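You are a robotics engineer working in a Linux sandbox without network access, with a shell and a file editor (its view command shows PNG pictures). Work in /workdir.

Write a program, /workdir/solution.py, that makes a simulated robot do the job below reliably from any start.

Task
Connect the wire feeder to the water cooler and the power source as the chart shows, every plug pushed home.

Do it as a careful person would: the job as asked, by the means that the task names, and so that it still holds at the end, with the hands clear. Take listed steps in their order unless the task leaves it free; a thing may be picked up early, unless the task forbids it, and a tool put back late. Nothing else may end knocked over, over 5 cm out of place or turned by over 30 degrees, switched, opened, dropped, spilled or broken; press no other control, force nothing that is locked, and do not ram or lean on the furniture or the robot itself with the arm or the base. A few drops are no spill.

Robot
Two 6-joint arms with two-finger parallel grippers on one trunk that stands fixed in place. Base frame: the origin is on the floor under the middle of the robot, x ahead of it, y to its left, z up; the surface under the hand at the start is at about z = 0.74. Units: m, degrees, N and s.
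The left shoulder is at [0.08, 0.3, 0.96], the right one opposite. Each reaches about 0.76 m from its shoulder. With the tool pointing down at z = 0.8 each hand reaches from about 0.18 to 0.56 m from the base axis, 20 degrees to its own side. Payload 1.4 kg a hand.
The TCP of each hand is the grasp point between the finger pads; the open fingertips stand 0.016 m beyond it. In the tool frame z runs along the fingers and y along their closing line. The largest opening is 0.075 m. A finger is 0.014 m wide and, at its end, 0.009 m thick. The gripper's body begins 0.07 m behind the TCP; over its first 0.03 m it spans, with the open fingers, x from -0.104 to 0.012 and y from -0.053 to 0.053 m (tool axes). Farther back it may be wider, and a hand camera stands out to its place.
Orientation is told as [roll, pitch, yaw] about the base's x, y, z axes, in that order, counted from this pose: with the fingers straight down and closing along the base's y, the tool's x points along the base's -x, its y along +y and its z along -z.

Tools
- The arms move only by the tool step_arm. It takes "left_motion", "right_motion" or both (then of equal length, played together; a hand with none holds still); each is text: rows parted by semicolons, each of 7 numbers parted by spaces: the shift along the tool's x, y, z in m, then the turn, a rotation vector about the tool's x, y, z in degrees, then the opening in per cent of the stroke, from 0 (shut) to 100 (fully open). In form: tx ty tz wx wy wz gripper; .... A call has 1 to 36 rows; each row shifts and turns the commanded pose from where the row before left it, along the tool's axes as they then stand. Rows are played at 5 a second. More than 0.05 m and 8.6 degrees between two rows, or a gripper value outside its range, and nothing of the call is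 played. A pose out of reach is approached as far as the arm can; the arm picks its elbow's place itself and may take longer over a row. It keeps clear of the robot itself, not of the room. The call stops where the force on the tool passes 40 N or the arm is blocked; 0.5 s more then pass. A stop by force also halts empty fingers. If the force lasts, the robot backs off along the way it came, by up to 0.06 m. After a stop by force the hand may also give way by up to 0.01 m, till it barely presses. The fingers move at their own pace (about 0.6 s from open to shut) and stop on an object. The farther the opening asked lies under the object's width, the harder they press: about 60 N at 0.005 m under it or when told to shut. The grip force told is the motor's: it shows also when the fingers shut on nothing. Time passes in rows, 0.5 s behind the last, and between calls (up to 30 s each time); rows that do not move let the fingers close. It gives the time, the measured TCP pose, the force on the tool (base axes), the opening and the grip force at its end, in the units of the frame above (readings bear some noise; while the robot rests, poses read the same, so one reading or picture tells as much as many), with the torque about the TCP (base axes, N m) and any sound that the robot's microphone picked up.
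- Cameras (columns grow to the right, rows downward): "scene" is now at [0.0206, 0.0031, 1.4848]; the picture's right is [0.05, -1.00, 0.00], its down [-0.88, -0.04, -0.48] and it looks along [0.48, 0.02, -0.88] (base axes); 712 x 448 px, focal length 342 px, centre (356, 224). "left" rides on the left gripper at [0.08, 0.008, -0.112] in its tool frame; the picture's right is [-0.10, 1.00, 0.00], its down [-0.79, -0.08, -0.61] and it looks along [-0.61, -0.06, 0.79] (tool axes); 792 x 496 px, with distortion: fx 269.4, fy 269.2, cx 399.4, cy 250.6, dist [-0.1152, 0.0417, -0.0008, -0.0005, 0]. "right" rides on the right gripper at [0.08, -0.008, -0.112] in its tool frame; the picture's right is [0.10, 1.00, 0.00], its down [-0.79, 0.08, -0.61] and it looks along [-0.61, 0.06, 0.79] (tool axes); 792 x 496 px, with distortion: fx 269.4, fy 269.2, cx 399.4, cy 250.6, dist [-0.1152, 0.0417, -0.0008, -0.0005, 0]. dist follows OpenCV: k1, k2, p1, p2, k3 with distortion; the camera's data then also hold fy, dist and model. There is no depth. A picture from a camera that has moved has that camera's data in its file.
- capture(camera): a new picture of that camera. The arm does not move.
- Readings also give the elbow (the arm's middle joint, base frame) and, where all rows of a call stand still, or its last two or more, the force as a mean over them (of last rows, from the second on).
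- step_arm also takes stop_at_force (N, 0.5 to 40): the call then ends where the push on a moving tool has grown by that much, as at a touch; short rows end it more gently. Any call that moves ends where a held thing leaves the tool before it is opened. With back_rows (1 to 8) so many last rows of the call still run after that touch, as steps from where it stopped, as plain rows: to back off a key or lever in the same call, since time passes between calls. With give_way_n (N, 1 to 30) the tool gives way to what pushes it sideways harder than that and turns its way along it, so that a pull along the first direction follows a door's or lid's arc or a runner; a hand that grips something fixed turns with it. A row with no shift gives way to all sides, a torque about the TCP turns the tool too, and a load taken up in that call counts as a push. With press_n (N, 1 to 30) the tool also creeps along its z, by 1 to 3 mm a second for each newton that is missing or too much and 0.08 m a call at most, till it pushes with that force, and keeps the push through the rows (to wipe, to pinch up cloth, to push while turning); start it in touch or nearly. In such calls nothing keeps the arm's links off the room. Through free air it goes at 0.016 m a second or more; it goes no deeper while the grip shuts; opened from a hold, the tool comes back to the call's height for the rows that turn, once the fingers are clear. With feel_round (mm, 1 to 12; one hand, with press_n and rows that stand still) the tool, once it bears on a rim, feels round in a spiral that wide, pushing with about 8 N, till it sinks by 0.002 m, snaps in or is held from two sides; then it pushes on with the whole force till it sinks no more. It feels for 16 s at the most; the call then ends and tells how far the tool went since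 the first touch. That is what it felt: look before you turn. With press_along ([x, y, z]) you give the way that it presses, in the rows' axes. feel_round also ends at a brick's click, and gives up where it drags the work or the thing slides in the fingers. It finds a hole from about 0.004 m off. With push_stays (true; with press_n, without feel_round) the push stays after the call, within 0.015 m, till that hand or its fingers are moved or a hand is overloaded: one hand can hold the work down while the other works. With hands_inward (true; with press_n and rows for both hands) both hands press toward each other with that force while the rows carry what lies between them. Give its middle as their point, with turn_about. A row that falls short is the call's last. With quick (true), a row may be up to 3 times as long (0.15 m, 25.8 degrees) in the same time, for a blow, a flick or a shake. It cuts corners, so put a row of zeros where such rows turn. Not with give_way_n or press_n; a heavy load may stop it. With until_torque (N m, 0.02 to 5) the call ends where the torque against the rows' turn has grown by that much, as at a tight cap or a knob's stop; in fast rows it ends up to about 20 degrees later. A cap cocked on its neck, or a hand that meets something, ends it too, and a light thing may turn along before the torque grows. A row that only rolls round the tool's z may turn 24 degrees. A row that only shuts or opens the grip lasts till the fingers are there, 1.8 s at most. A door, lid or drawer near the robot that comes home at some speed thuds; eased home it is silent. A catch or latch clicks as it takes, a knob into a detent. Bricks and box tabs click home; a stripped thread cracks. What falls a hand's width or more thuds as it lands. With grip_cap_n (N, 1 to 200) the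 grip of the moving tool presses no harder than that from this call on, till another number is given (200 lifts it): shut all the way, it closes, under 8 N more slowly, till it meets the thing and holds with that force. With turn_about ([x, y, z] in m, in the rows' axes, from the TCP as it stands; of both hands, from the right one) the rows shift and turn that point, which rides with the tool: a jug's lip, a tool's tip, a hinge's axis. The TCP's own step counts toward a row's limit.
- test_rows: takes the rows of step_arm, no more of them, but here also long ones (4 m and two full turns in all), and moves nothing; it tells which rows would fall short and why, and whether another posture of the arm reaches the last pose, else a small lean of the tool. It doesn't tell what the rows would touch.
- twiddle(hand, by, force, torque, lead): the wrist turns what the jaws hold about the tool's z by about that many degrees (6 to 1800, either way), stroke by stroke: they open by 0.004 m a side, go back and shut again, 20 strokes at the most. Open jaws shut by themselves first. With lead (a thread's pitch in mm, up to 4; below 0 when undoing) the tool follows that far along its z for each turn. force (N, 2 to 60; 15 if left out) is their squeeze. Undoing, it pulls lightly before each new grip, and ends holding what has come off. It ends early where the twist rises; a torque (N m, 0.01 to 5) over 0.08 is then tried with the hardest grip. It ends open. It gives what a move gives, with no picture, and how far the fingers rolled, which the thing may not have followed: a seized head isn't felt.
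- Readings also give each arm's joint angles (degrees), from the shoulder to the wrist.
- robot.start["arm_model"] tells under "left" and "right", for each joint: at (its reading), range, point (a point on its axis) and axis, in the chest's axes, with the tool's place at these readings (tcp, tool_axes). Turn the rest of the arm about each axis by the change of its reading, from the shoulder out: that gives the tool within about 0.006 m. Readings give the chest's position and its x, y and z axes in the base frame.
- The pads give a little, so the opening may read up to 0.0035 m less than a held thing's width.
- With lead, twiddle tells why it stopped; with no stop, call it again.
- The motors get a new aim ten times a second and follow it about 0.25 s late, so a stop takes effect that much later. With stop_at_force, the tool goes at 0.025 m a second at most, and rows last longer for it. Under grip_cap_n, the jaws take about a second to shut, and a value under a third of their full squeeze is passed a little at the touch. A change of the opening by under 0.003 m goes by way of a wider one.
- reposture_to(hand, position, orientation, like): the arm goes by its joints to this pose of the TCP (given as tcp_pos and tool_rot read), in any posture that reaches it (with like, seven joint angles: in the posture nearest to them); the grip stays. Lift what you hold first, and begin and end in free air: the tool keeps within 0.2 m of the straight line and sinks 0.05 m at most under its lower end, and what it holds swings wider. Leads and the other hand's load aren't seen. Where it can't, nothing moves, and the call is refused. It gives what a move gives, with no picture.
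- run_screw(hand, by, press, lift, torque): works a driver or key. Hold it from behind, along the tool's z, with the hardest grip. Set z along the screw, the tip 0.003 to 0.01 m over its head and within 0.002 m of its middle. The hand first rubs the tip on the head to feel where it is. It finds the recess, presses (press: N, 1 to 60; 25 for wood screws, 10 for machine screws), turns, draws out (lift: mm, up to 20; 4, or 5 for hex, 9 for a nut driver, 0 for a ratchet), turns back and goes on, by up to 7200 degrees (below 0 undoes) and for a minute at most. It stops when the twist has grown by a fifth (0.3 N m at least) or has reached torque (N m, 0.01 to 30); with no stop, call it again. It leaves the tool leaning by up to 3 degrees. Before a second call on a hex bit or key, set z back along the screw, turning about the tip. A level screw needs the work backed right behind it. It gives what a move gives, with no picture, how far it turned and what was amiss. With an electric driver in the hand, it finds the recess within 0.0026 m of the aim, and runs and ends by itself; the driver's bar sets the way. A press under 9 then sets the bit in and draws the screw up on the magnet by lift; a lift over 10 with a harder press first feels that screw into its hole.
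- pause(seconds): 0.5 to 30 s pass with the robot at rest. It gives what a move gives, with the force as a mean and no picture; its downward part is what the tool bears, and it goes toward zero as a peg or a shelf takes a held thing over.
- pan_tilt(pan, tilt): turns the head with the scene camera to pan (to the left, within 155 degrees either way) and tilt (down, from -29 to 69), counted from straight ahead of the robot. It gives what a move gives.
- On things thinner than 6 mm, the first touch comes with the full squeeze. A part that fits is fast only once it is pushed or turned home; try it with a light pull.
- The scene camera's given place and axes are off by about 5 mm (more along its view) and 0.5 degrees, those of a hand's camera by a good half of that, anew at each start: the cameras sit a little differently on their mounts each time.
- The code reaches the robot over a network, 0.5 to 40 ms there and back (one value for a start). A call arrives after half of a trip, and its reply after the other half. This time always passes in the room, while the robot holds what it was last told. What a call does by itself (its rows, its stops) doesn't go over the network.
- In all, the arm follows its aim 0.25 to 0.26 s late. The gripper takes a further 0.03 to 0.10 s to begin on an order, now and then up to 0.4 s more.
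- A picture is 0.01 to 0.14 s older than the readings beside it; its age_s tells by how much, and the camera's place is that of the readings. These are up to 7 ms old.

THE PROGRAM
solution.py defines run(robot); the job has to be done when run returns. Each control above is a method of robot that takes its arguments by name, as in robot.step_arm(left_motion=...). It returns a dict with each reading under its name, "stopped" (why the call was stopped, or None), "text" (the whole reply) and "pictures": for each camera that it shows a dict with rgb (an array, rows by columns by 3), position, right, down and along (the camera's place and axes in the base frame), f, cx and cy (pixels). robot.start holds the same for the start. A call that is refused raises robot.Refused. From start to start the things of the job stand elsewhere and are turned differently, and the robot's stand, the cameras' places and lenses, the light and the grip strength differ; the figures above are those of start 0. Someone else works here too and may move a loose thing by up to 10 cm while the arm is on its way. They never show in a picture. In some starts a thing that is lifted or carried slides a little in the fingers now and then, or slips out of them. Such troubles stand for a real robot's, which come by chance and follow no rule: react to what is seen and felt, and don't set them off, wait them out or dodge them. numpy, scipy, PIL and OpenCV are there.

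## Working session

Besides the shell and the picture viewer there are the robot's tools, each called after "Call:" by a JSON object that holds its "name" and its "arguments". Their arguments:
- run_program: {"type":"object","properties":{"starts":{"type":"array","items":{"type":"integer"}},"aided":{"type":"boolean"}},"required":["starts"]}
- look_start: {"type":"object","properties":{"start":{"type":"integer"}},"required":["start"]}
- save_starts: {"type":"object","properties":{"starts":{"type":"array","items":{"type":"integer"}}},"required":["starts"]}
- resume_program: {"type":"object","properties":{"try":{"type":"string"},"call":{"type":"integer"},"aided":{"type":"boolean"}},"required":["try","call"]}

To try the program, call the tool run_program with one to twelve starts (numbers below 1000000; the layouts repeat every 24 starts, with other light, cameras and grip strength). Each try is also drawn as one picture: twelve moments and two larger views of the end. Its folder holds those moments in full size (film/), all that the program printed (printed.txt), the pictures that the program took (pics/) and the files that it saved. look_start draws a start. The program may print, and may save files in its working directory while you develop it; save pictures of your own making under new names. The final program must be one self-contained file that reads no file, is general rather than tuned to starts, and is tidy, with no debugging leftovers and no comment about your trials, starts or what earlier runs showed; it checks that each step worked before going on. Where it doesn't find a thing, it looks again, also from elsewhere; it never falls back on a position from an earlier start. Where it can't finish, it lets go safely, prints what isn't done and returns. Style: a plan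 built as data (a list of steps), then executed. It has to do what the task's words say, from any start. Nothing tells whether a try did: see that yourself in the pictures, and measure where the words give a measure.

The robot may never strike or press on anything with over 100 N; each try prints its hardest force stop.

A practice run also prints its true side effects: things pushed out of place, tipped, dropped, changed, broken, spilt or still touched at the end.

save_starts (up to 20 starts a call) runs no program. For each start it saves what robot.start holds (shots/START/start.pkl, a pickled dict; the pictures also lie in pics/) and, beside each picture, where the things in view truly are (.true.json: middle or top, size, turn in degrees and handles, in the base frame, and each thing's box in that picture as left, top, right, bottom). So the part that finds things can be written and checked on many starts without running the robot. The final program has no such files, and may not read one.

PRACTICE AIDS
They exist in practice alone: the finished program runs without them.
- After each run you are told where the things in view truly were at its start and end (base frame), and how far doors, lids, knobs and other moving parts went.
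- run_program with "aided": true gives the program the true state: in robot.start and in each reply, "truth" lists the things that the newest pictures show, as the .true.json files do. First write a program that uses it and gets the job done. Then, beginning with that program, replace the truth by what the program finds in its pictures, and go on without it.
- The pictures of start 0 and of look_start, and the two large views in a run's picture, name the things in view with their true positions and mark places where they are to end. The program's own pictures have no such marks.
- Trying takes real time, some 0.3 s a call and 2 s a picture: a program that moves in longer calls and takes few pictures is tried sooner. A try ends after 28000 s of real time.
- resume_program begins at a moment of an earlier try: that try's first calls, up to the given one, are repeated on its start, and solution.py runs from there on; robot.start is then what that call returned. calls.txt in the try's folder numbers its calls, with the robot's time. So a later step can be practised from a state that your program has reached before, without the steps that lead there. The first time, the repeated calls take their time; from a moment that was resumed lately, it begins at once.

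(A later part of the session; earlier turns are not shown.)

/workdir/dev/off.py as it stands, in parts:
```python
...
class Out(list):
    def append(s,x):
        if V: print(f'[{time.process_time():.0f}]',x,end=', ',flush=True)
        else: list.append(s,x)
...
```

```bash
cd /workdir; for n in 0 20; do tail -n 3 runs/027_start$n/printed.txt; tail -n 2 runs/027_start$n/log.txt; done; python3 dev/sm.py '027_start3' 380 -c;  python3 dev/sm.py '027_start2'; python3 dev/sm.py '027_start5'
```

```text
[415 832s]    tips  rim 0.7 [0.1 2.2 0.8:(3.1 2.1 1.4 3N) =0.2] [0.8 0.5 -0.2:(5.1 0.1 0.6 4N)(7.8 0.3 0.2 5N)(10.4 0.5 0.3 8N)(11.9 0.7 -0.4 14N)(12.8 0.7 -0.2 16N)(15.9 1.1 1.1 13N)(17.6 1.3 0.7 12N) =12.9]
[418 837s] == black real 1582
[375 734s] nohold
[375 734s] hoist L
##### 027_start3
red 710s: [382] R~f 10/+7@-92 s92 flip l40 r-15 m-5 0.43 blind HOIST >R 13/-12@-97 h50 r45 >R 12/-10@-97 h50 r45 >R 16/-42@-101 h7 dip-20 [392] L~c 21/+0@107 s28 flip l20 m-7 0.60 down >R 16/-40@-101 h7 r-20 L 11/-4@79 h17 [405] R!f 19/-44@-112 m14 0.44 down >L 15/+40@89 h7 r20 R 7/+3@-41 h18 [418] L~c 26/+22@173 s80 flip l-20 r-15 m-27 0.00 !! it is not where it was seen; [422] L~c 13/+18@158 s200 flip l40 r-15 m-28 0.00 !! it is not where it was seen; HOIST >R 17/-54@-95 h53 r45 >R 11/-24@-85 h53 r90 >R 16/-46@-91 h7 [430] L~c 14/+1@95 s28 flip r15 m-23 0.32 down >L 15/+48@89 h7 r20 R 6/+7@-41 h7 [446] NOHOLD HOIST >R 17/-54@-97 h53 r45 !! the right arm fell short; [452] NOHOLD HOIST >R 17/-55@-94 h53 r45 >R 11/-24@-84 h53 r90 >R 16/-46@-91 h7 [456] L~c 10/-1@93 s36 flip r30 m-41 0.40 high5 down >L 17/+47@89 h7 r20 R 8/+7@-41 h7 !! the right arm fell short; down >L 17/+47@89 h7 r20 R 8/+8@-41 h11 !! the right arm fell short; down >L 17/+47@89 h7 r20 R 8/+8@-41 h11 [471] L!c 25/+40@91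 r15 m5 0.78 high6 >R 8/+6@0 h12 L 19/+38@79 h7 pushRf479 POP !! the plug did not click home; x9 down >L 18/+41@84 h7 R 9/+5@-46 h11 POP down >R 16/-43@-91 h7 [548] R!f 15/-42@-92 m10 0.47 [555] L~c 12/+3@86 s44 flip l20 r15 m-26 0.69 blind down >L 18/+38@89 h7 R 7/+3@-41 h18 THUD [568] L!c 18/+39@87 r-7 m7 0.71 >R 8/+6@0 h12 L 19/+38@79 h7 pushRf576 ok x6 >L 5/+22@-2 h7 pushLc616 ok x1
##### 027_start2
black 22s: [10] L~f 21/+26@87 s34 flip m2 0.90 HOIST [20] R~p 18/+9@100 s34 m1 0.40 blind !! the fingers did not close on it alone; [29] R!p 18/+8@96 m1 0.47 !! it is not where it was seen; HOIST !! the left arm fell short; [37] R~p 21/+1@-86 s106 flip l-20 m-4 0.90 down [50] R!p 21/-26@-89 m14 0.43 high7 down [63] L!f 16/+43@83 m14 0.91 pushLf71 roll-15 ok x1 pushRp95 roll35 !!  row 3 (right hand):  40 N ; x10 down [163] R!p 16/-48@-72 m9 0.52 pushRp171 roll35 ok x1
green 357s: [196] L~f 12/-3@84 s140 flip l20 m-5 0.84 high5 !! the fingers did not close on it alone; [205] L~f 12/-0@94 s116 flip l20 m-11 0.81 high6 !! the fingers did not close on it alone; [214] L~f 13/+8@92 s36 flip m-11 0.79 high5 HOIST [224] R~p 13/+10@-84 s116 flip m-8 0.85 down [237] R!p 16/-46@-76 r7 m8 0.77 down [250] L!f 18/+44@84 m14 0.87 pushLf258 ok x2 pushRp286 ok x1
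grey 560s: [307] L~f 18/+10@86 s28 flip m3 0.83 HOIST [317] R~p 20/-1@-94 s28 flip m-6 0.77 down [330] R!p 20/-41@-78 r7 m9 0.56 down [343] L!f 16/+40@72 r7 m10 0.73 pushLf351 ok x1 pushRp377 roll-5 ok x1
red 733s: [402] R!f 21/-61@-86 m6 0.60 HOIST down
blue 776s: [418] L~c 2/+40@92 s36 flip l40 m-8 0.72 HOIST [428] R~f 12/+4@-84 s152 flip l-20 m-11 0.49 down [441] R~f 18/-46@-54 s80 m-6 0.45 down [454] R!f 11/-54@-68 m10 0.39 down [467] L~c 10/+34@90 s28 l20 r-15 m-7 0.61 down [480] L!c 20/+48@95 m14 0.72 pushRf488 !! the plug did not click home; x1 down down [520] R!f 21/-47@-73 m14 0.56 [527] L~c 22/+0@87 s28 flip l20 m-10 0.67 down [540] L!c 18/+43@90 r7 m12 0.69 high4 pushRf548 ok x1 pushLc570 ok x1
red 1136s: [591] R!f 16/-50@-81 m6 0.64 HOIST [601] L~c 11/-17@81 s212 flip l40 r15 m-44 0.00 blind high12 !! the fingers did not close on it alone; [610] L~c 9/-4@86 s44 flip l20 r30 m-48 0.39 high8 down [623] L!c 20/+39@86 r15 m-2 0.74 high5 POP pushRf631 !! the plug did not find the socket; x10 down POP down [693] R!f 20/-47@-92 m14 0.67 [700] L~c 22/+0@91 s28 flip r15 m-10 0.60 down [713] L!c 20/+42@78 m14 0.79 high4 pushRf721 ok x1 pushLc741 ok x1
##### 027_start5
black 21s: [10] L~f 24/+20@90 s34 flip m2 0.80 HOIST [20] R~p 11/-2@-80 s34 flip m1 0.64 down [33] R!p 22/-33@-88 m14 0.77 down [46] L!f 22/+42@89 m14 0.80 pushLf54 roll-5 ok x2 pushRp85 roll35 ok x9
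green 242s: [137] L~f 4/+11@76 s104 flip l-20 r15 m-11 0.79 high7 !! the fingers did not close on it alone; [146] L~f 3/+17@81 s44 flip r30 m-17 0.84 high10 !! the fingers did not close on it alone; [155] R~p 10/-24@-94 s92 flip r-15 m-4 0.29 HOIST [165] L~f 14/+0@91 s28 flip l20 m0 0.80 down [178] R!p 22/-45@-91 m14 0.59 !! !! The green lead has slipped out of the right h; [187] R!p 22/-45@-93 m6 0.60 down [200] L!f 17/+41@96 r7 m12 0.83 pushLf208 ok x1 pushRp231 roll10 !! the plug did not click home; x1 down [261] R!p 26/-33@-73 r-7 m12 0.74 pushRp269 roll10 ok x1
grey 533s: [296] L~f 19/+4@101 s86 flip m-0 0.68 HOIST [306] R~p 21/+3@-90 s28 flip l-20 m-2 0.67 down [319] R!p 23/-45@-85 r-7 m8 0.55 down [332] L!f 19/+52@82 r7 m8 0.64 high4 pushLf340 ok x1 pushRp366 roll-5 ok x5
red 728s: [404] L~c 18/+33@93 s28 flip m3 0.74 HOIST down
blue 767s: [420] L~c 8/+20@92 s28 flip r15 m-1 0.51 HOIST [430] R~f 17/+3@-85 s28 flip l-20 m-2 0.53 !! !! The blue lead has slipped out of the right ha; [439] R~f 17/+8@-86 s80 flip l-20 m-1 0.53 down [452] R!f 23/-46@-87 m14 0.50 down [465] L!c 16/+41@81 m14 0.65 high4 pushRf473 ok x4 pushLc506 ok x1
red 974s: [528] R~f 22/+1@-95 s80 flip m0 0.76 HOIST [538] L~c 18/+1@86 s28 flip l20 r15 m-7 0.39 down [551] R!f 23/-46@-87 m14 0.59 down [564] L!c 24/+41@82 m14 0.73 SHORT SHORT high39 !! the fingers did not close on it alone; [573] L!c 30/+40@98 r22 m7 0.46 high8 down [586] L!c 22/+45@84 m14 0.74 high4 pushRf594 ok x2 pushLc621 ok x1
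```

View /workdir/runs/027_start3/film.png

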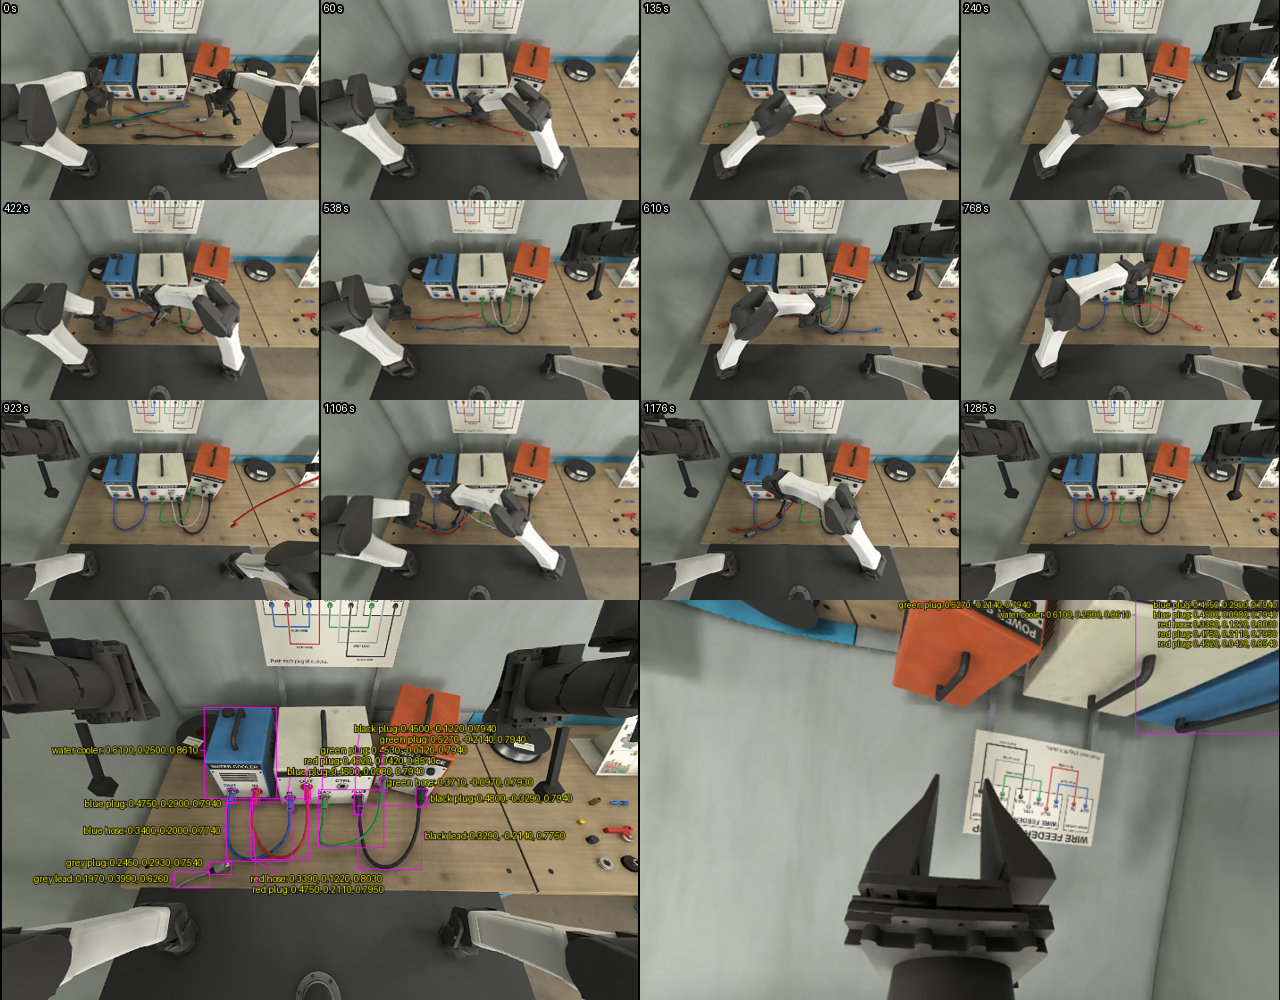

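```bash
cd /workdir; for n in 4 10 11 0 20; do python3 dev/sm.py "027_start$n"; done
```

```text
##### 027_start4
black 22s: [10] L~f 24/+19@86 s34 flip m2 0.84 HOIST [20] R~p 10/+0@-77 s34 flip l-20 m0 0.57 down [33] R!p 22/-37@-90 m14 0.68 down [46] L!f 21/+45@94 r-22 m9 0.80 high4 pushLf54 roll-15 ok x1 pushRp80 roll45 ok x2
green 191s: [112] L~f 4/+11@83 s44 flip r30 m-18 0.28 high9 !! the fingers did not close on it alone; [127] R~p 6/-37@-81 s80 l-20 r15 m-7 0.00 blind !! the fingers did not close on it alone; [142] R~p 7/-25@-86 s152 flip r-15 m-9 0.00 HOIST [152] L~f 13/-1@90 s44 flip l20 m-4 0.64 down [165] R!p 22/-45@-87 m14 0.66 down [178] L!f 21/+45@92 r-7 m12 0.80 pushLf186 ok x1 pushRp210 ok x1
grey 466s: [234] L~f 20/+9@97 s28 flip m3 0.70 high5 HOIST [244] R~p 11/+14@-66 s122 r15 m-7 0.47 down [257] R!p 20/-48@-75 r-7 m8 0.52 down [270] L!f 21/+42@81 r-7 m7 0.64 pushLf278 roll-5 ok x1 pushRp300 roll-5 ok x1
red 633s: [324] L~c 19/+32@98 s28 flip m3 0.70 HOIST down
blue 673s: [340] L~c 11/+25@103 s28 flip r15 m-1 0.52 HOIST [350] R~f 18/+5@-87 s28 flip l-20 m-23 0.54 high7 down [363] R~f 20/-45@-99 s28 m2 0.40 down [376] R!f 22/-47@-85 m14 0.39 down [389] L!c 13/+44@78 m14 0.62 pushRf397 ok x1 pushLc419 ok x4
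red 881s: [450] R~f 16/+4@-92 s80 flip m0 0.54 HOIST [460] L~c 18/+0@101 s28 flip l20 r15 m-6 0.61 down [473] R!f 17/-42@-108 r15 m8 0.43 down [486] L~c 22/+41@91 s28 l40 m-4 0.75 down [499] L!c 18/+44@96 m5 0.73 pushRf507 !!  row 3 (right hand):  40 N ; x5 down down !! the right arm fell short; [553] L~c 14/-10@84 s116 flip l40 r15 m-28 0.00 high11 down !! the left arm fell short; down POP [567] R!f 20/-51@-129 m14 0.59 down POP !!  row 12 (left hand):  52 N ; down THUD [581] NOHOLD HOIST [586] L~c 30/-19@50 s140 flip l40 m-11 0.69 down [599] L!c 19/+48@77 m14 0.76 pushRf607 !! the plug did not click home; x5 down down THUD, THUD [661] NOHOLD !! the red lead is not in view and in reach; [668] NOHOLD !! the red lead is not in view and in reach;
red 1378s: [675] NOHOLD !! the red lead is not in view and in reach; [682] NOHOLD !! the red lead is not in view and in reach; !! the red lead is not in OUT of the feeder.; !! the red lead is not in IN of the cooler.;
##### 027_start10
black 22s: [10] L~f 23/+14@89 s34 flip m2 0.76 HOIST [20] R~p 10/-1@-83 flip l-20 m1 0.68 high4 down [33] R!p 16/-40@-89 m14 0.64 down [46] L!f 20/+43@92 m14 0.79 pushLf54 roll-15 ok x1 pushRp80 roll35 ok x1
green 186s: [103] L~f 10/+10@104 s80 flip r15 m-3 0.75 HOIST [113] R~p 9/+16@-70 s116 r15 m-10 0.35 down [126] R!p 19/-43@-76 m14 0.61 down [139] L!f 19/+46@82 m14 0.70 THUD !!  row 10 (left hand): the held thing left the too; !! !! The green lead has slipped out of the left ha; [149] L~f 17/+32@91 s28 flip m-2 0.77 down [162] L!f 18/+43@78 m14 0.78 pushLf170 ok x2 pushRp200 ok x1
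grey 424s: [221] L~f 18/+23@92 s28 flip m3 0.61 HOIST [231] R~p 20/+2@-106 s28 flip l-20 m-10 0.62 down [244] R!p 14/-42@-91 r7 m7 0.34 down [257] L!f 17/+41@86 r7 m9 0.60 pushLf265 ok x4 pushRp299 roll-5 !!  row 6 (right hand): the arm was blocked; the co; x1 down [327] R!p 20/-41@-82 r-7 m8 0.63 pushRp335 roll-5 ok x1
red 661s: [358] L~c 5/+39@71 s28 m1 0.62 !! !! The red lead has slipped out of the left hand; [367] L~c 7/+34@80 s80 l-20 m-1 0.66 HOIST down
blue 716s: [383] R~f 17/-37@-117 s28 m3 0.33 HOIST [393] NOHOLD HOIST [400] NOHOLD HOIST [407] NOHOLD HOIST [414] NOHOLD HOIST [421] NOHOLD down !! the blue lead is not in view and in reach; [428] R!f 20/-45@-101 m7 0.37 HOIST [438] L~c 18/-10@92 s140 flip l20 m-21 0.35 high23 down !!  row 10 (left hand):  51 N ; down !!  row 4 (left hand):  54 N ; down !!  row 3 (left hand):  47 N ; down POP !!  row 2 (left hand):  51 N ; down !!  row 3 (left hand):  47 N ; down POP, POP !!  row 9 (left hand):  52 N ; down !!  row 3 (left hand):  46 N ; down !!  row 3 (left hand):  53 N ; down !!  row 3 (left hand):  50 N ; down !!  row 3 (left hand):  52 N ; down !!  row 3 (left hand):  57 N ; down !!  row 3 (left hand):  51 N ; down !!  row 3 (left hand):  50 N ; down POP [464] L!c 17/+51@75 m7 0.53 pushRf472 !! the plug did not find the socket; x10 down down [528] R!f 8/-54@-73 m14 0.43 [535] L~c 16/-13@89 s80 flip l20 m-26 0.41 high5 down down
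red 1175s: [554] L!c 25/+35@93 r-7 m7 0.68 high5 HOIST [564] R~f 9/+6@-108 s80 flip l20 r-15 m-17 0.40 down [577] R!f 17/-38@-72 m-0 0.47 high10 down [590] R!f 20/-36@-84 m1 0.59 high11 down [603] R!f 16/-38@-73 m3 0.48 high10 down [616] R~f 14/-40@-66 s28 m-8 0.53 high5 down [629] R!f 19/-35@-72 m6 0.44 pushRf637 ok x3 pushLc665 ok x5
blue 1458s: [700] R~f 19/-49@-107 s28 m-2 0.43 down [713] L!f 19/-33@-113 r22 m3 0.37 pushLf721 roll-10 ok x1 [744] L~c 19/+33@53 s140 m-7 0.44 high6 !! the fingers did not close on it alone; [753] L~c 12/+42@55 s28 l40 m-7 0.50 down
##### 027_start11
black 22s: [10] L~f 26/+17@90 s34 flip m2 0.81 HOIST !! the left arm fell short; [20] R~p 13/-2@-81 s42 flip m-14 0.65 high5 down [33] R!p 17/-29@-98 m14 0.49 down [46] L!f 20/+48@88 m14 0.72 pushLf54 roll-15 ok x1 pushRp80 roll35 ok x1
green 185s: [104] L~f 3/+19@85 s28 flip r30 m-13 0.67 high5 HOIST THUD !!  row 22 (left hand): the held thing left the too; !! !! The green lead has slipped out of the left ha; THUD [114] L!f 1/+39@77 r-30 m-8 0.78 high7 [121] R~p 14/-6@-99 s36 flip m-12 0.65 high4 down down [140] R!p 19/-50@-102 m14 0.66 [147] L~f 17/-3@97 s28 flip l20 m-2 0.79 down [160] L!f 20/+45@89 m14 0.83 pushLf168 ok x1 pushRp193 ok x1
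grey 404s: [219] L~f 18/+16@85 s28 flip m3 0.66 HOIST [229] R~p 17/+4@-86 s28 flip l-20 m-3 0.75 down [242] R!p 22/-46@-89 r-7 m8 0.60 down [255] L!f 18/+43@84 r-7 m9 0.67 pushLf263 ok x1 pushRp289 roll-5 !! the plug did not find the socket; x10 down [341] R!p 21/-39@-73 r7 m8 0.64 high4 pushRp349 roll-5 ok x2
red 688s: [375] L~c 14/+30@93 s28 flip m3 0.77 HOIST down
blue 727s: [391] L~c -4/+43@67 s28 r-15 m-2 0.61 HOIST THUD !!  row 10 (left hand): the held thing left the too; !! !! The blue lead has slipped out of the left han; [401] L~c -2/+42@81 s44 l-20 m-3 0.66 [408] R~f 4/+7@-106 s152 flip l40 r-15 m-34 0.44 blind down down [427] R!f 18/-51@-111 m14 0.43 [434] NOHOLD HOIST [440] L~c 15/-0@102 s28 flip l20 r15 m-20 0.52 down [453] L!c 20/+40@78 m14 0.65 high4 pushRf461 !! the plug did not click home; x7 down down THUD THUD [517] R~f 34/-50@-83 s80 m-1 0.00 !! it is not where it was seen; [527] R~f 35/-46@-83 s104 m-3 0.00 !! the fingers did not close on it alone; [536] R!f 35/-44@-80 r-15 m3 0.50 !! it is not where it was seen; [546] R~f 34/-50@-83 s80 m-9 0.00 !! it is not where it was seen; [550] R!f 35/-44@-88 m-2 0.46 !! it is not where it was seen; [554] R~f 36/-42@-82 s80 m-1 0.46 !! the fingers did not close on it alone; [569] R~f 35/-47@-83 s104 m-10 0.00 !! it is not where it was seen; [579] R~f 36/-41@-73 s164 l-20 m-16 0.00 blind !! the fingers did not close on it alone; [594] R~f 37/-37@-78 s200 r-15 m-30 0.00 !! it is not where it was seen; [604] R~f 35/-47@-83 s104 m-34 0.00 !! it is not where it was seen; [608] R~f 36/-38@-83 s116 r-15 m-28 0.49 !! it is not where it was seen; [612] R!f 35/-44@-78 r-15 m-28 0.49 !! it is not where it was seen; [622] R~f 34/-49@-83 s80 m-33 0.00 !! it is not where it was seen; [632] R~f 36/-41@-73 s164 l-20 m-40 0.00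 blind !! the fingers did not close on it alone; [641] R~f 37/-38@-75 s116 r-15 m-51 0.49 !! it is not where it was seen; [651] NOHOLD !! the blue lead is not in view and in reach; [658] NOHOLD !! the blue lead is not in view and in reach;
red 1420s: [659] L~c 15/+47@84 s28 flip m3 0.78 HOIST [669] R~f 15/+5@-86 s28 flip m-5 0.67 down [682] R!f 22/-42@-85 m9 0.53 down [695] L!c 20/+49@93 m13 0.78 !! it is not where it was seen; [699] L!c 25/+47@104 r7 m12 0.78 high4 pushRf707 ok x1 pushLc732 ok x1
blue 1608s: [760] R~f 34/-48@-83 s92 m-1 0.00 !! it is not where it was seen; [770] R~f 35/-45@-88 s128 m-2 0.00 !! the fingers did not close on it alone; [779] R~f 36/-42@-79 s80 l-20 m-1 0.44 blind !! the fingers did not close on it alone; [788] R!f 35/-44@-81 r-7 m-1 0.47 !! it is not where it was seen; [792] R~f 35/-45@-87 s44 m-6 0.46 !! it is not where it was seen; [796] R~f 36/-39@-82 s104 l-20 m-7 0.47 blind !! the fingers did not close on it alone; [811] R~f 34/-49@-88 s80 m-9 0.00 !! it is not where it was seen; [821] R~f 34/-48@-83 s92 m-33 0.00 !! it is not where it was seen;
##### 027_start0
black 22s: [16] NOHOLD !! the black lead is not in view and in reach; [23] NOHOLD !! the black lead is not in view and in reach;
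green 81s: [24] L~f 16/+3@91 s80 flip m-0 0.79 HOIST [34] R~p 22/+4@-91 s28 flip m1 0.77 down [47] R!p 23/-40@-85 r-7 m12 0.68 down [60] L!f 25/+36@95 m14 0.85 pushLf68 ok x1 pushRp93 ok x1
grey 250s: [113] L~f 26/+8@90 s28 flip m3 0.69 HOIST [123] R~p 24/+2@-100 s28 flip m2 0.67 down [136] R!p 22/-45@-92 r7 m9 0.66 down [149] L!f 25/+34@88 r7 m8 0.62 pushLf157 ok x1 pushRp181 roll-5 ok x1
red 414s: [203] L~c 14/+40@84 s28 l20 m2 0.76 HOIST down
blue 454s: [219] L~c 11/+35@89 s28 r-15 m-3 0.67 HOIST [229] R~f 24/-1@-88 s28 flip m0 0.63 down THUD, THUD [242] R!f 27/-42@-94 m14 0.49 down [255] L!c 25/+38@90 m-4 0.65 high10 down [268] L!c 15/+26@74 r-7 m9 0.62 pushRf276 roll5 ok x1 pushLc300 ok x2
red 663s: [325] R~f 17/+1@-77 s28 flip m3 0.63 HOIST [335] L~c 24/+0@89 s28 flip r15 m-7 0.79 down [348] L!c 26/+36@89 m14 0.74 down [361] R!f 27/-41@-83 m14 0.47 pushRf369 ok x1 pushLc391 ok x2
black 837s:
##### 027_start20
black 22s: [10] L~f 26/+26@89 s34 flip m2 0.73 HOIST [20] R~p 15/-5@-89 s34 l-20 m1 0.59 high8 down [33] R!p 17/-53@-90 m14 0.66 down [46] L!f 20/+43@86 m14 0.67 pushLf54 ok x2 pushRp85 roll35 ok x1
green 202s: [112] L~f 11/+15@93 s28 flip r15 m-1 0.65 HOIST [122] R~p 16/+1@-87 s28 flip m-8 0.74 down [135] R~p 20/-43@-101 s28 m3 0.66 down [148] R!p 18/-48@-74 m14 0.62 !! the fingers did not close on it alone; [157] R!p 29/-47@-110 m13 0.69 down [170] L!f 18/+44@92 m14 0.73 high4 pushLf178 ok x3 pushRp207 roll5 ok x1
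grey 425s: [230] L~f 20/+22@92 s28 flip m3 0.62 HOIST [240] R~p 20/-0@-91 s36 flip l-20 m-4 0.68 down [253] R!p 22/-47@-91 r7 m9 0.59 down [266] L!f 20/+40@71 r-7 m11 0.64 high5 pushLf274 ok x2 pushRp301 roll-5 ok x1
red 608s: [323] L~c 14/+30@89 s28 flip m3 0.67 HOIST down
blue 649s: [339] L~c -1/+46@85 s28 flip m3 0.37 HOIST !!  row 17 (left hand):  40 N ; [347] NOHOLD HOIST THUD, THUD !!  row 6 (left hand): the held thing left the tool; !! !! The blue lead has slipped out of the left han; [351] L!c 15/+19@-110 r7 m9 0.41 high7 [361] NOHOLD HOIST THUD !!  row 36 (left hand): the arm was blocked; the co; !! !! The blue lead has slipped out of the left han; [365] L!c 11/+15@-99 r15 m11 0.36 high4 [375] NOHOLD HOIST
```

```bash
cd /workdir; ls runs/027_start3/pics | grep png | tr '\n' ' ' | tail -c 900; echo; ls runs/027_start3/film; cat dev/mont.py; ls dev
```

```text
63_left.png 071_left.png 102_right.png 125_scene.png 127_left.png 137_scene.png 139_right.png 152_scene.png 154_right.png 166_scene.png 168_left.png 175_left.png 198_right.png 220_scene.png 222_left.png 231_scene.png 233_right.png 245_scene.png 247_right.png 259_scene.png 261_left.png 267_left.png 295_right.png 320_scene.png 322_left.png 337_scene.png 339_left.png 347_scene.png 349_right.png 361_scene.png 363_right.png 374_scene.png 376_left.png 382_right.png 406_left.png 425_scene.png 427_right.png 435_scene.png 437_left.png 448_scene.png 450_right.png 461_scene.png 463_left.png 465_scene.png 467_left.png 469_scene.png 473_scene.png 475_left.png 486_scene.png 488_left.png 492_scene.png 494_left.png 499_scene.png 501_left.png 514_scene.png 516_left.png 522_right.png 593_scene.png 595_right.png 600_scene.png 602_left.png 613_scene.png 615_left.png 621_right.png 662_left.png 686_scene.png 
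00_0s.png
01_60s.png
02_135s.png
03_240s.png
04_422s.png
05_538s.png
06_610s.png
07_768s.png
08_923s.png
09_1106s.png
10_1176s.png
11_1285s.png
import sys,pickle; sys.path.insert(0,'/workdir/dev')
from sol import *
tiles=[]
for n in map(int,sys.argv[1:]):
    class R: pass
    r=R(); r.start=pickle.load(open(f'/workdir/shots/{n}/start.pkl','rb')); job=Job(r); C=job.calibration; v=job.view('scene',r.start['pictures']['scene']); C.find_machines(v)
    F=C.panel('feeder'); s=0.0018
    yy,xx=np.meshgrid(np.arange(0.6,-0.6,-s),np.arange(0.02,-0.34,-s))
    p=F.points(np.stack([xx,yy,0*xx],-1).reshape(-1,3)).reshape(xx.shape+(3,)); p[...,2]=TABLE+0.006
    uv,_=v.project(p); im=cv2.remap(v.rgb,uv.astype(np.float32),None,cv2.INTER_CUBIC).clip(0,255).astype(np.uint8)
    cv2.putText(im,str(n),(5,25),0,0.8,(255,255,0),2); tiles.append(im)
while len(tiles)%2: tiles.append(0*tiles[0])
cv2.imwrite('/workdir/dev/g.png',np.vstack([np.hstack(tiles[i:i+2]) for i in range(0,len(tiles),2)])[...,::-1])
__pycache__
a.txt
b.txt
ba0.pkl
ba0.py
build.py
c.txt
c1.py
c2.py
c2h.txt
c2s.txt
c3.py
c4.py
cam.py
chart.png
cov.py
d.txt
d1.py
dbg.py
e1.py
e10.py
e1_013.pkl
e2.pkl
e2.py
e3.py
e3_014_start1.pkl
e3_014_start2.pkl
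e3_014_start3.pkl
e3_014_start4.pkl
e4.py
e5.py
e6.py
e7.py
e8.py
e9.py
ed.py
edge.py
en.py
f.sh
f0.py
f1.py
f2.py
f3.py
f4.py
fixes1.pkl
g.png
g1.png
g2.png
grid.py
grid0.png
grid1.png
grid2.png
grid3.png
harness.py
hv.py
ih.py
ih2.py
jl.py
kin.py
last.py
lay.py
mean_left.png
mean_right.png
mont.py
mount.pkl
off.py
path.py
pl.py
pu.py
reach.py
rid.py
rl.py
sm.py
sol.py
st.py
stub.py
t1.py
t2.py
t3.py
t4.py
t5.py
tl.py
tr.py
trk.py
tw.py
views.pkl
w1.py
w2.py
x1.py
x2.py
x2v.py
x3.py
x4.py
x5.py
xl.py
zoom.py
```

```bash
cd /workdir; cat > dev/mp.py <<'EOF'
"""mp.py run pic... : montage; scene pictures are cropped and enlarged"""
import sys,glob,cv2,numpy as np
d='/workdir/runs/'+sys.argv[1]+'/pics/'; T=[]
for n in sys.argv[2:]:
    f=glob.glob(d+'%03d_*.png'%int(n))[0]; im=cv2.imread(f)
    im=cv2.resize(im[130:360,170:570],(640,368),interpolation=cv2.INTER_CUBIC) if 'scene' in f else cv2.resize(im[:456],(640,368),interpolation=cv2.INTER_AREA)
    cv2.putText(im,n,(5,22),0,0.7,(0,255,255),2); T.append(im)
while len(T)%2: T.append(0*T[0])
cv2.imwrite('/workdir/dev/g.png',np.vstack([np.hstack(T[i:i+2]) for i in range(0,len(T),2)]))
EOF
python3 dev/mp.py 027_start3 448 461 473 486 499 514 522 593
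```

```text
(no output)
```

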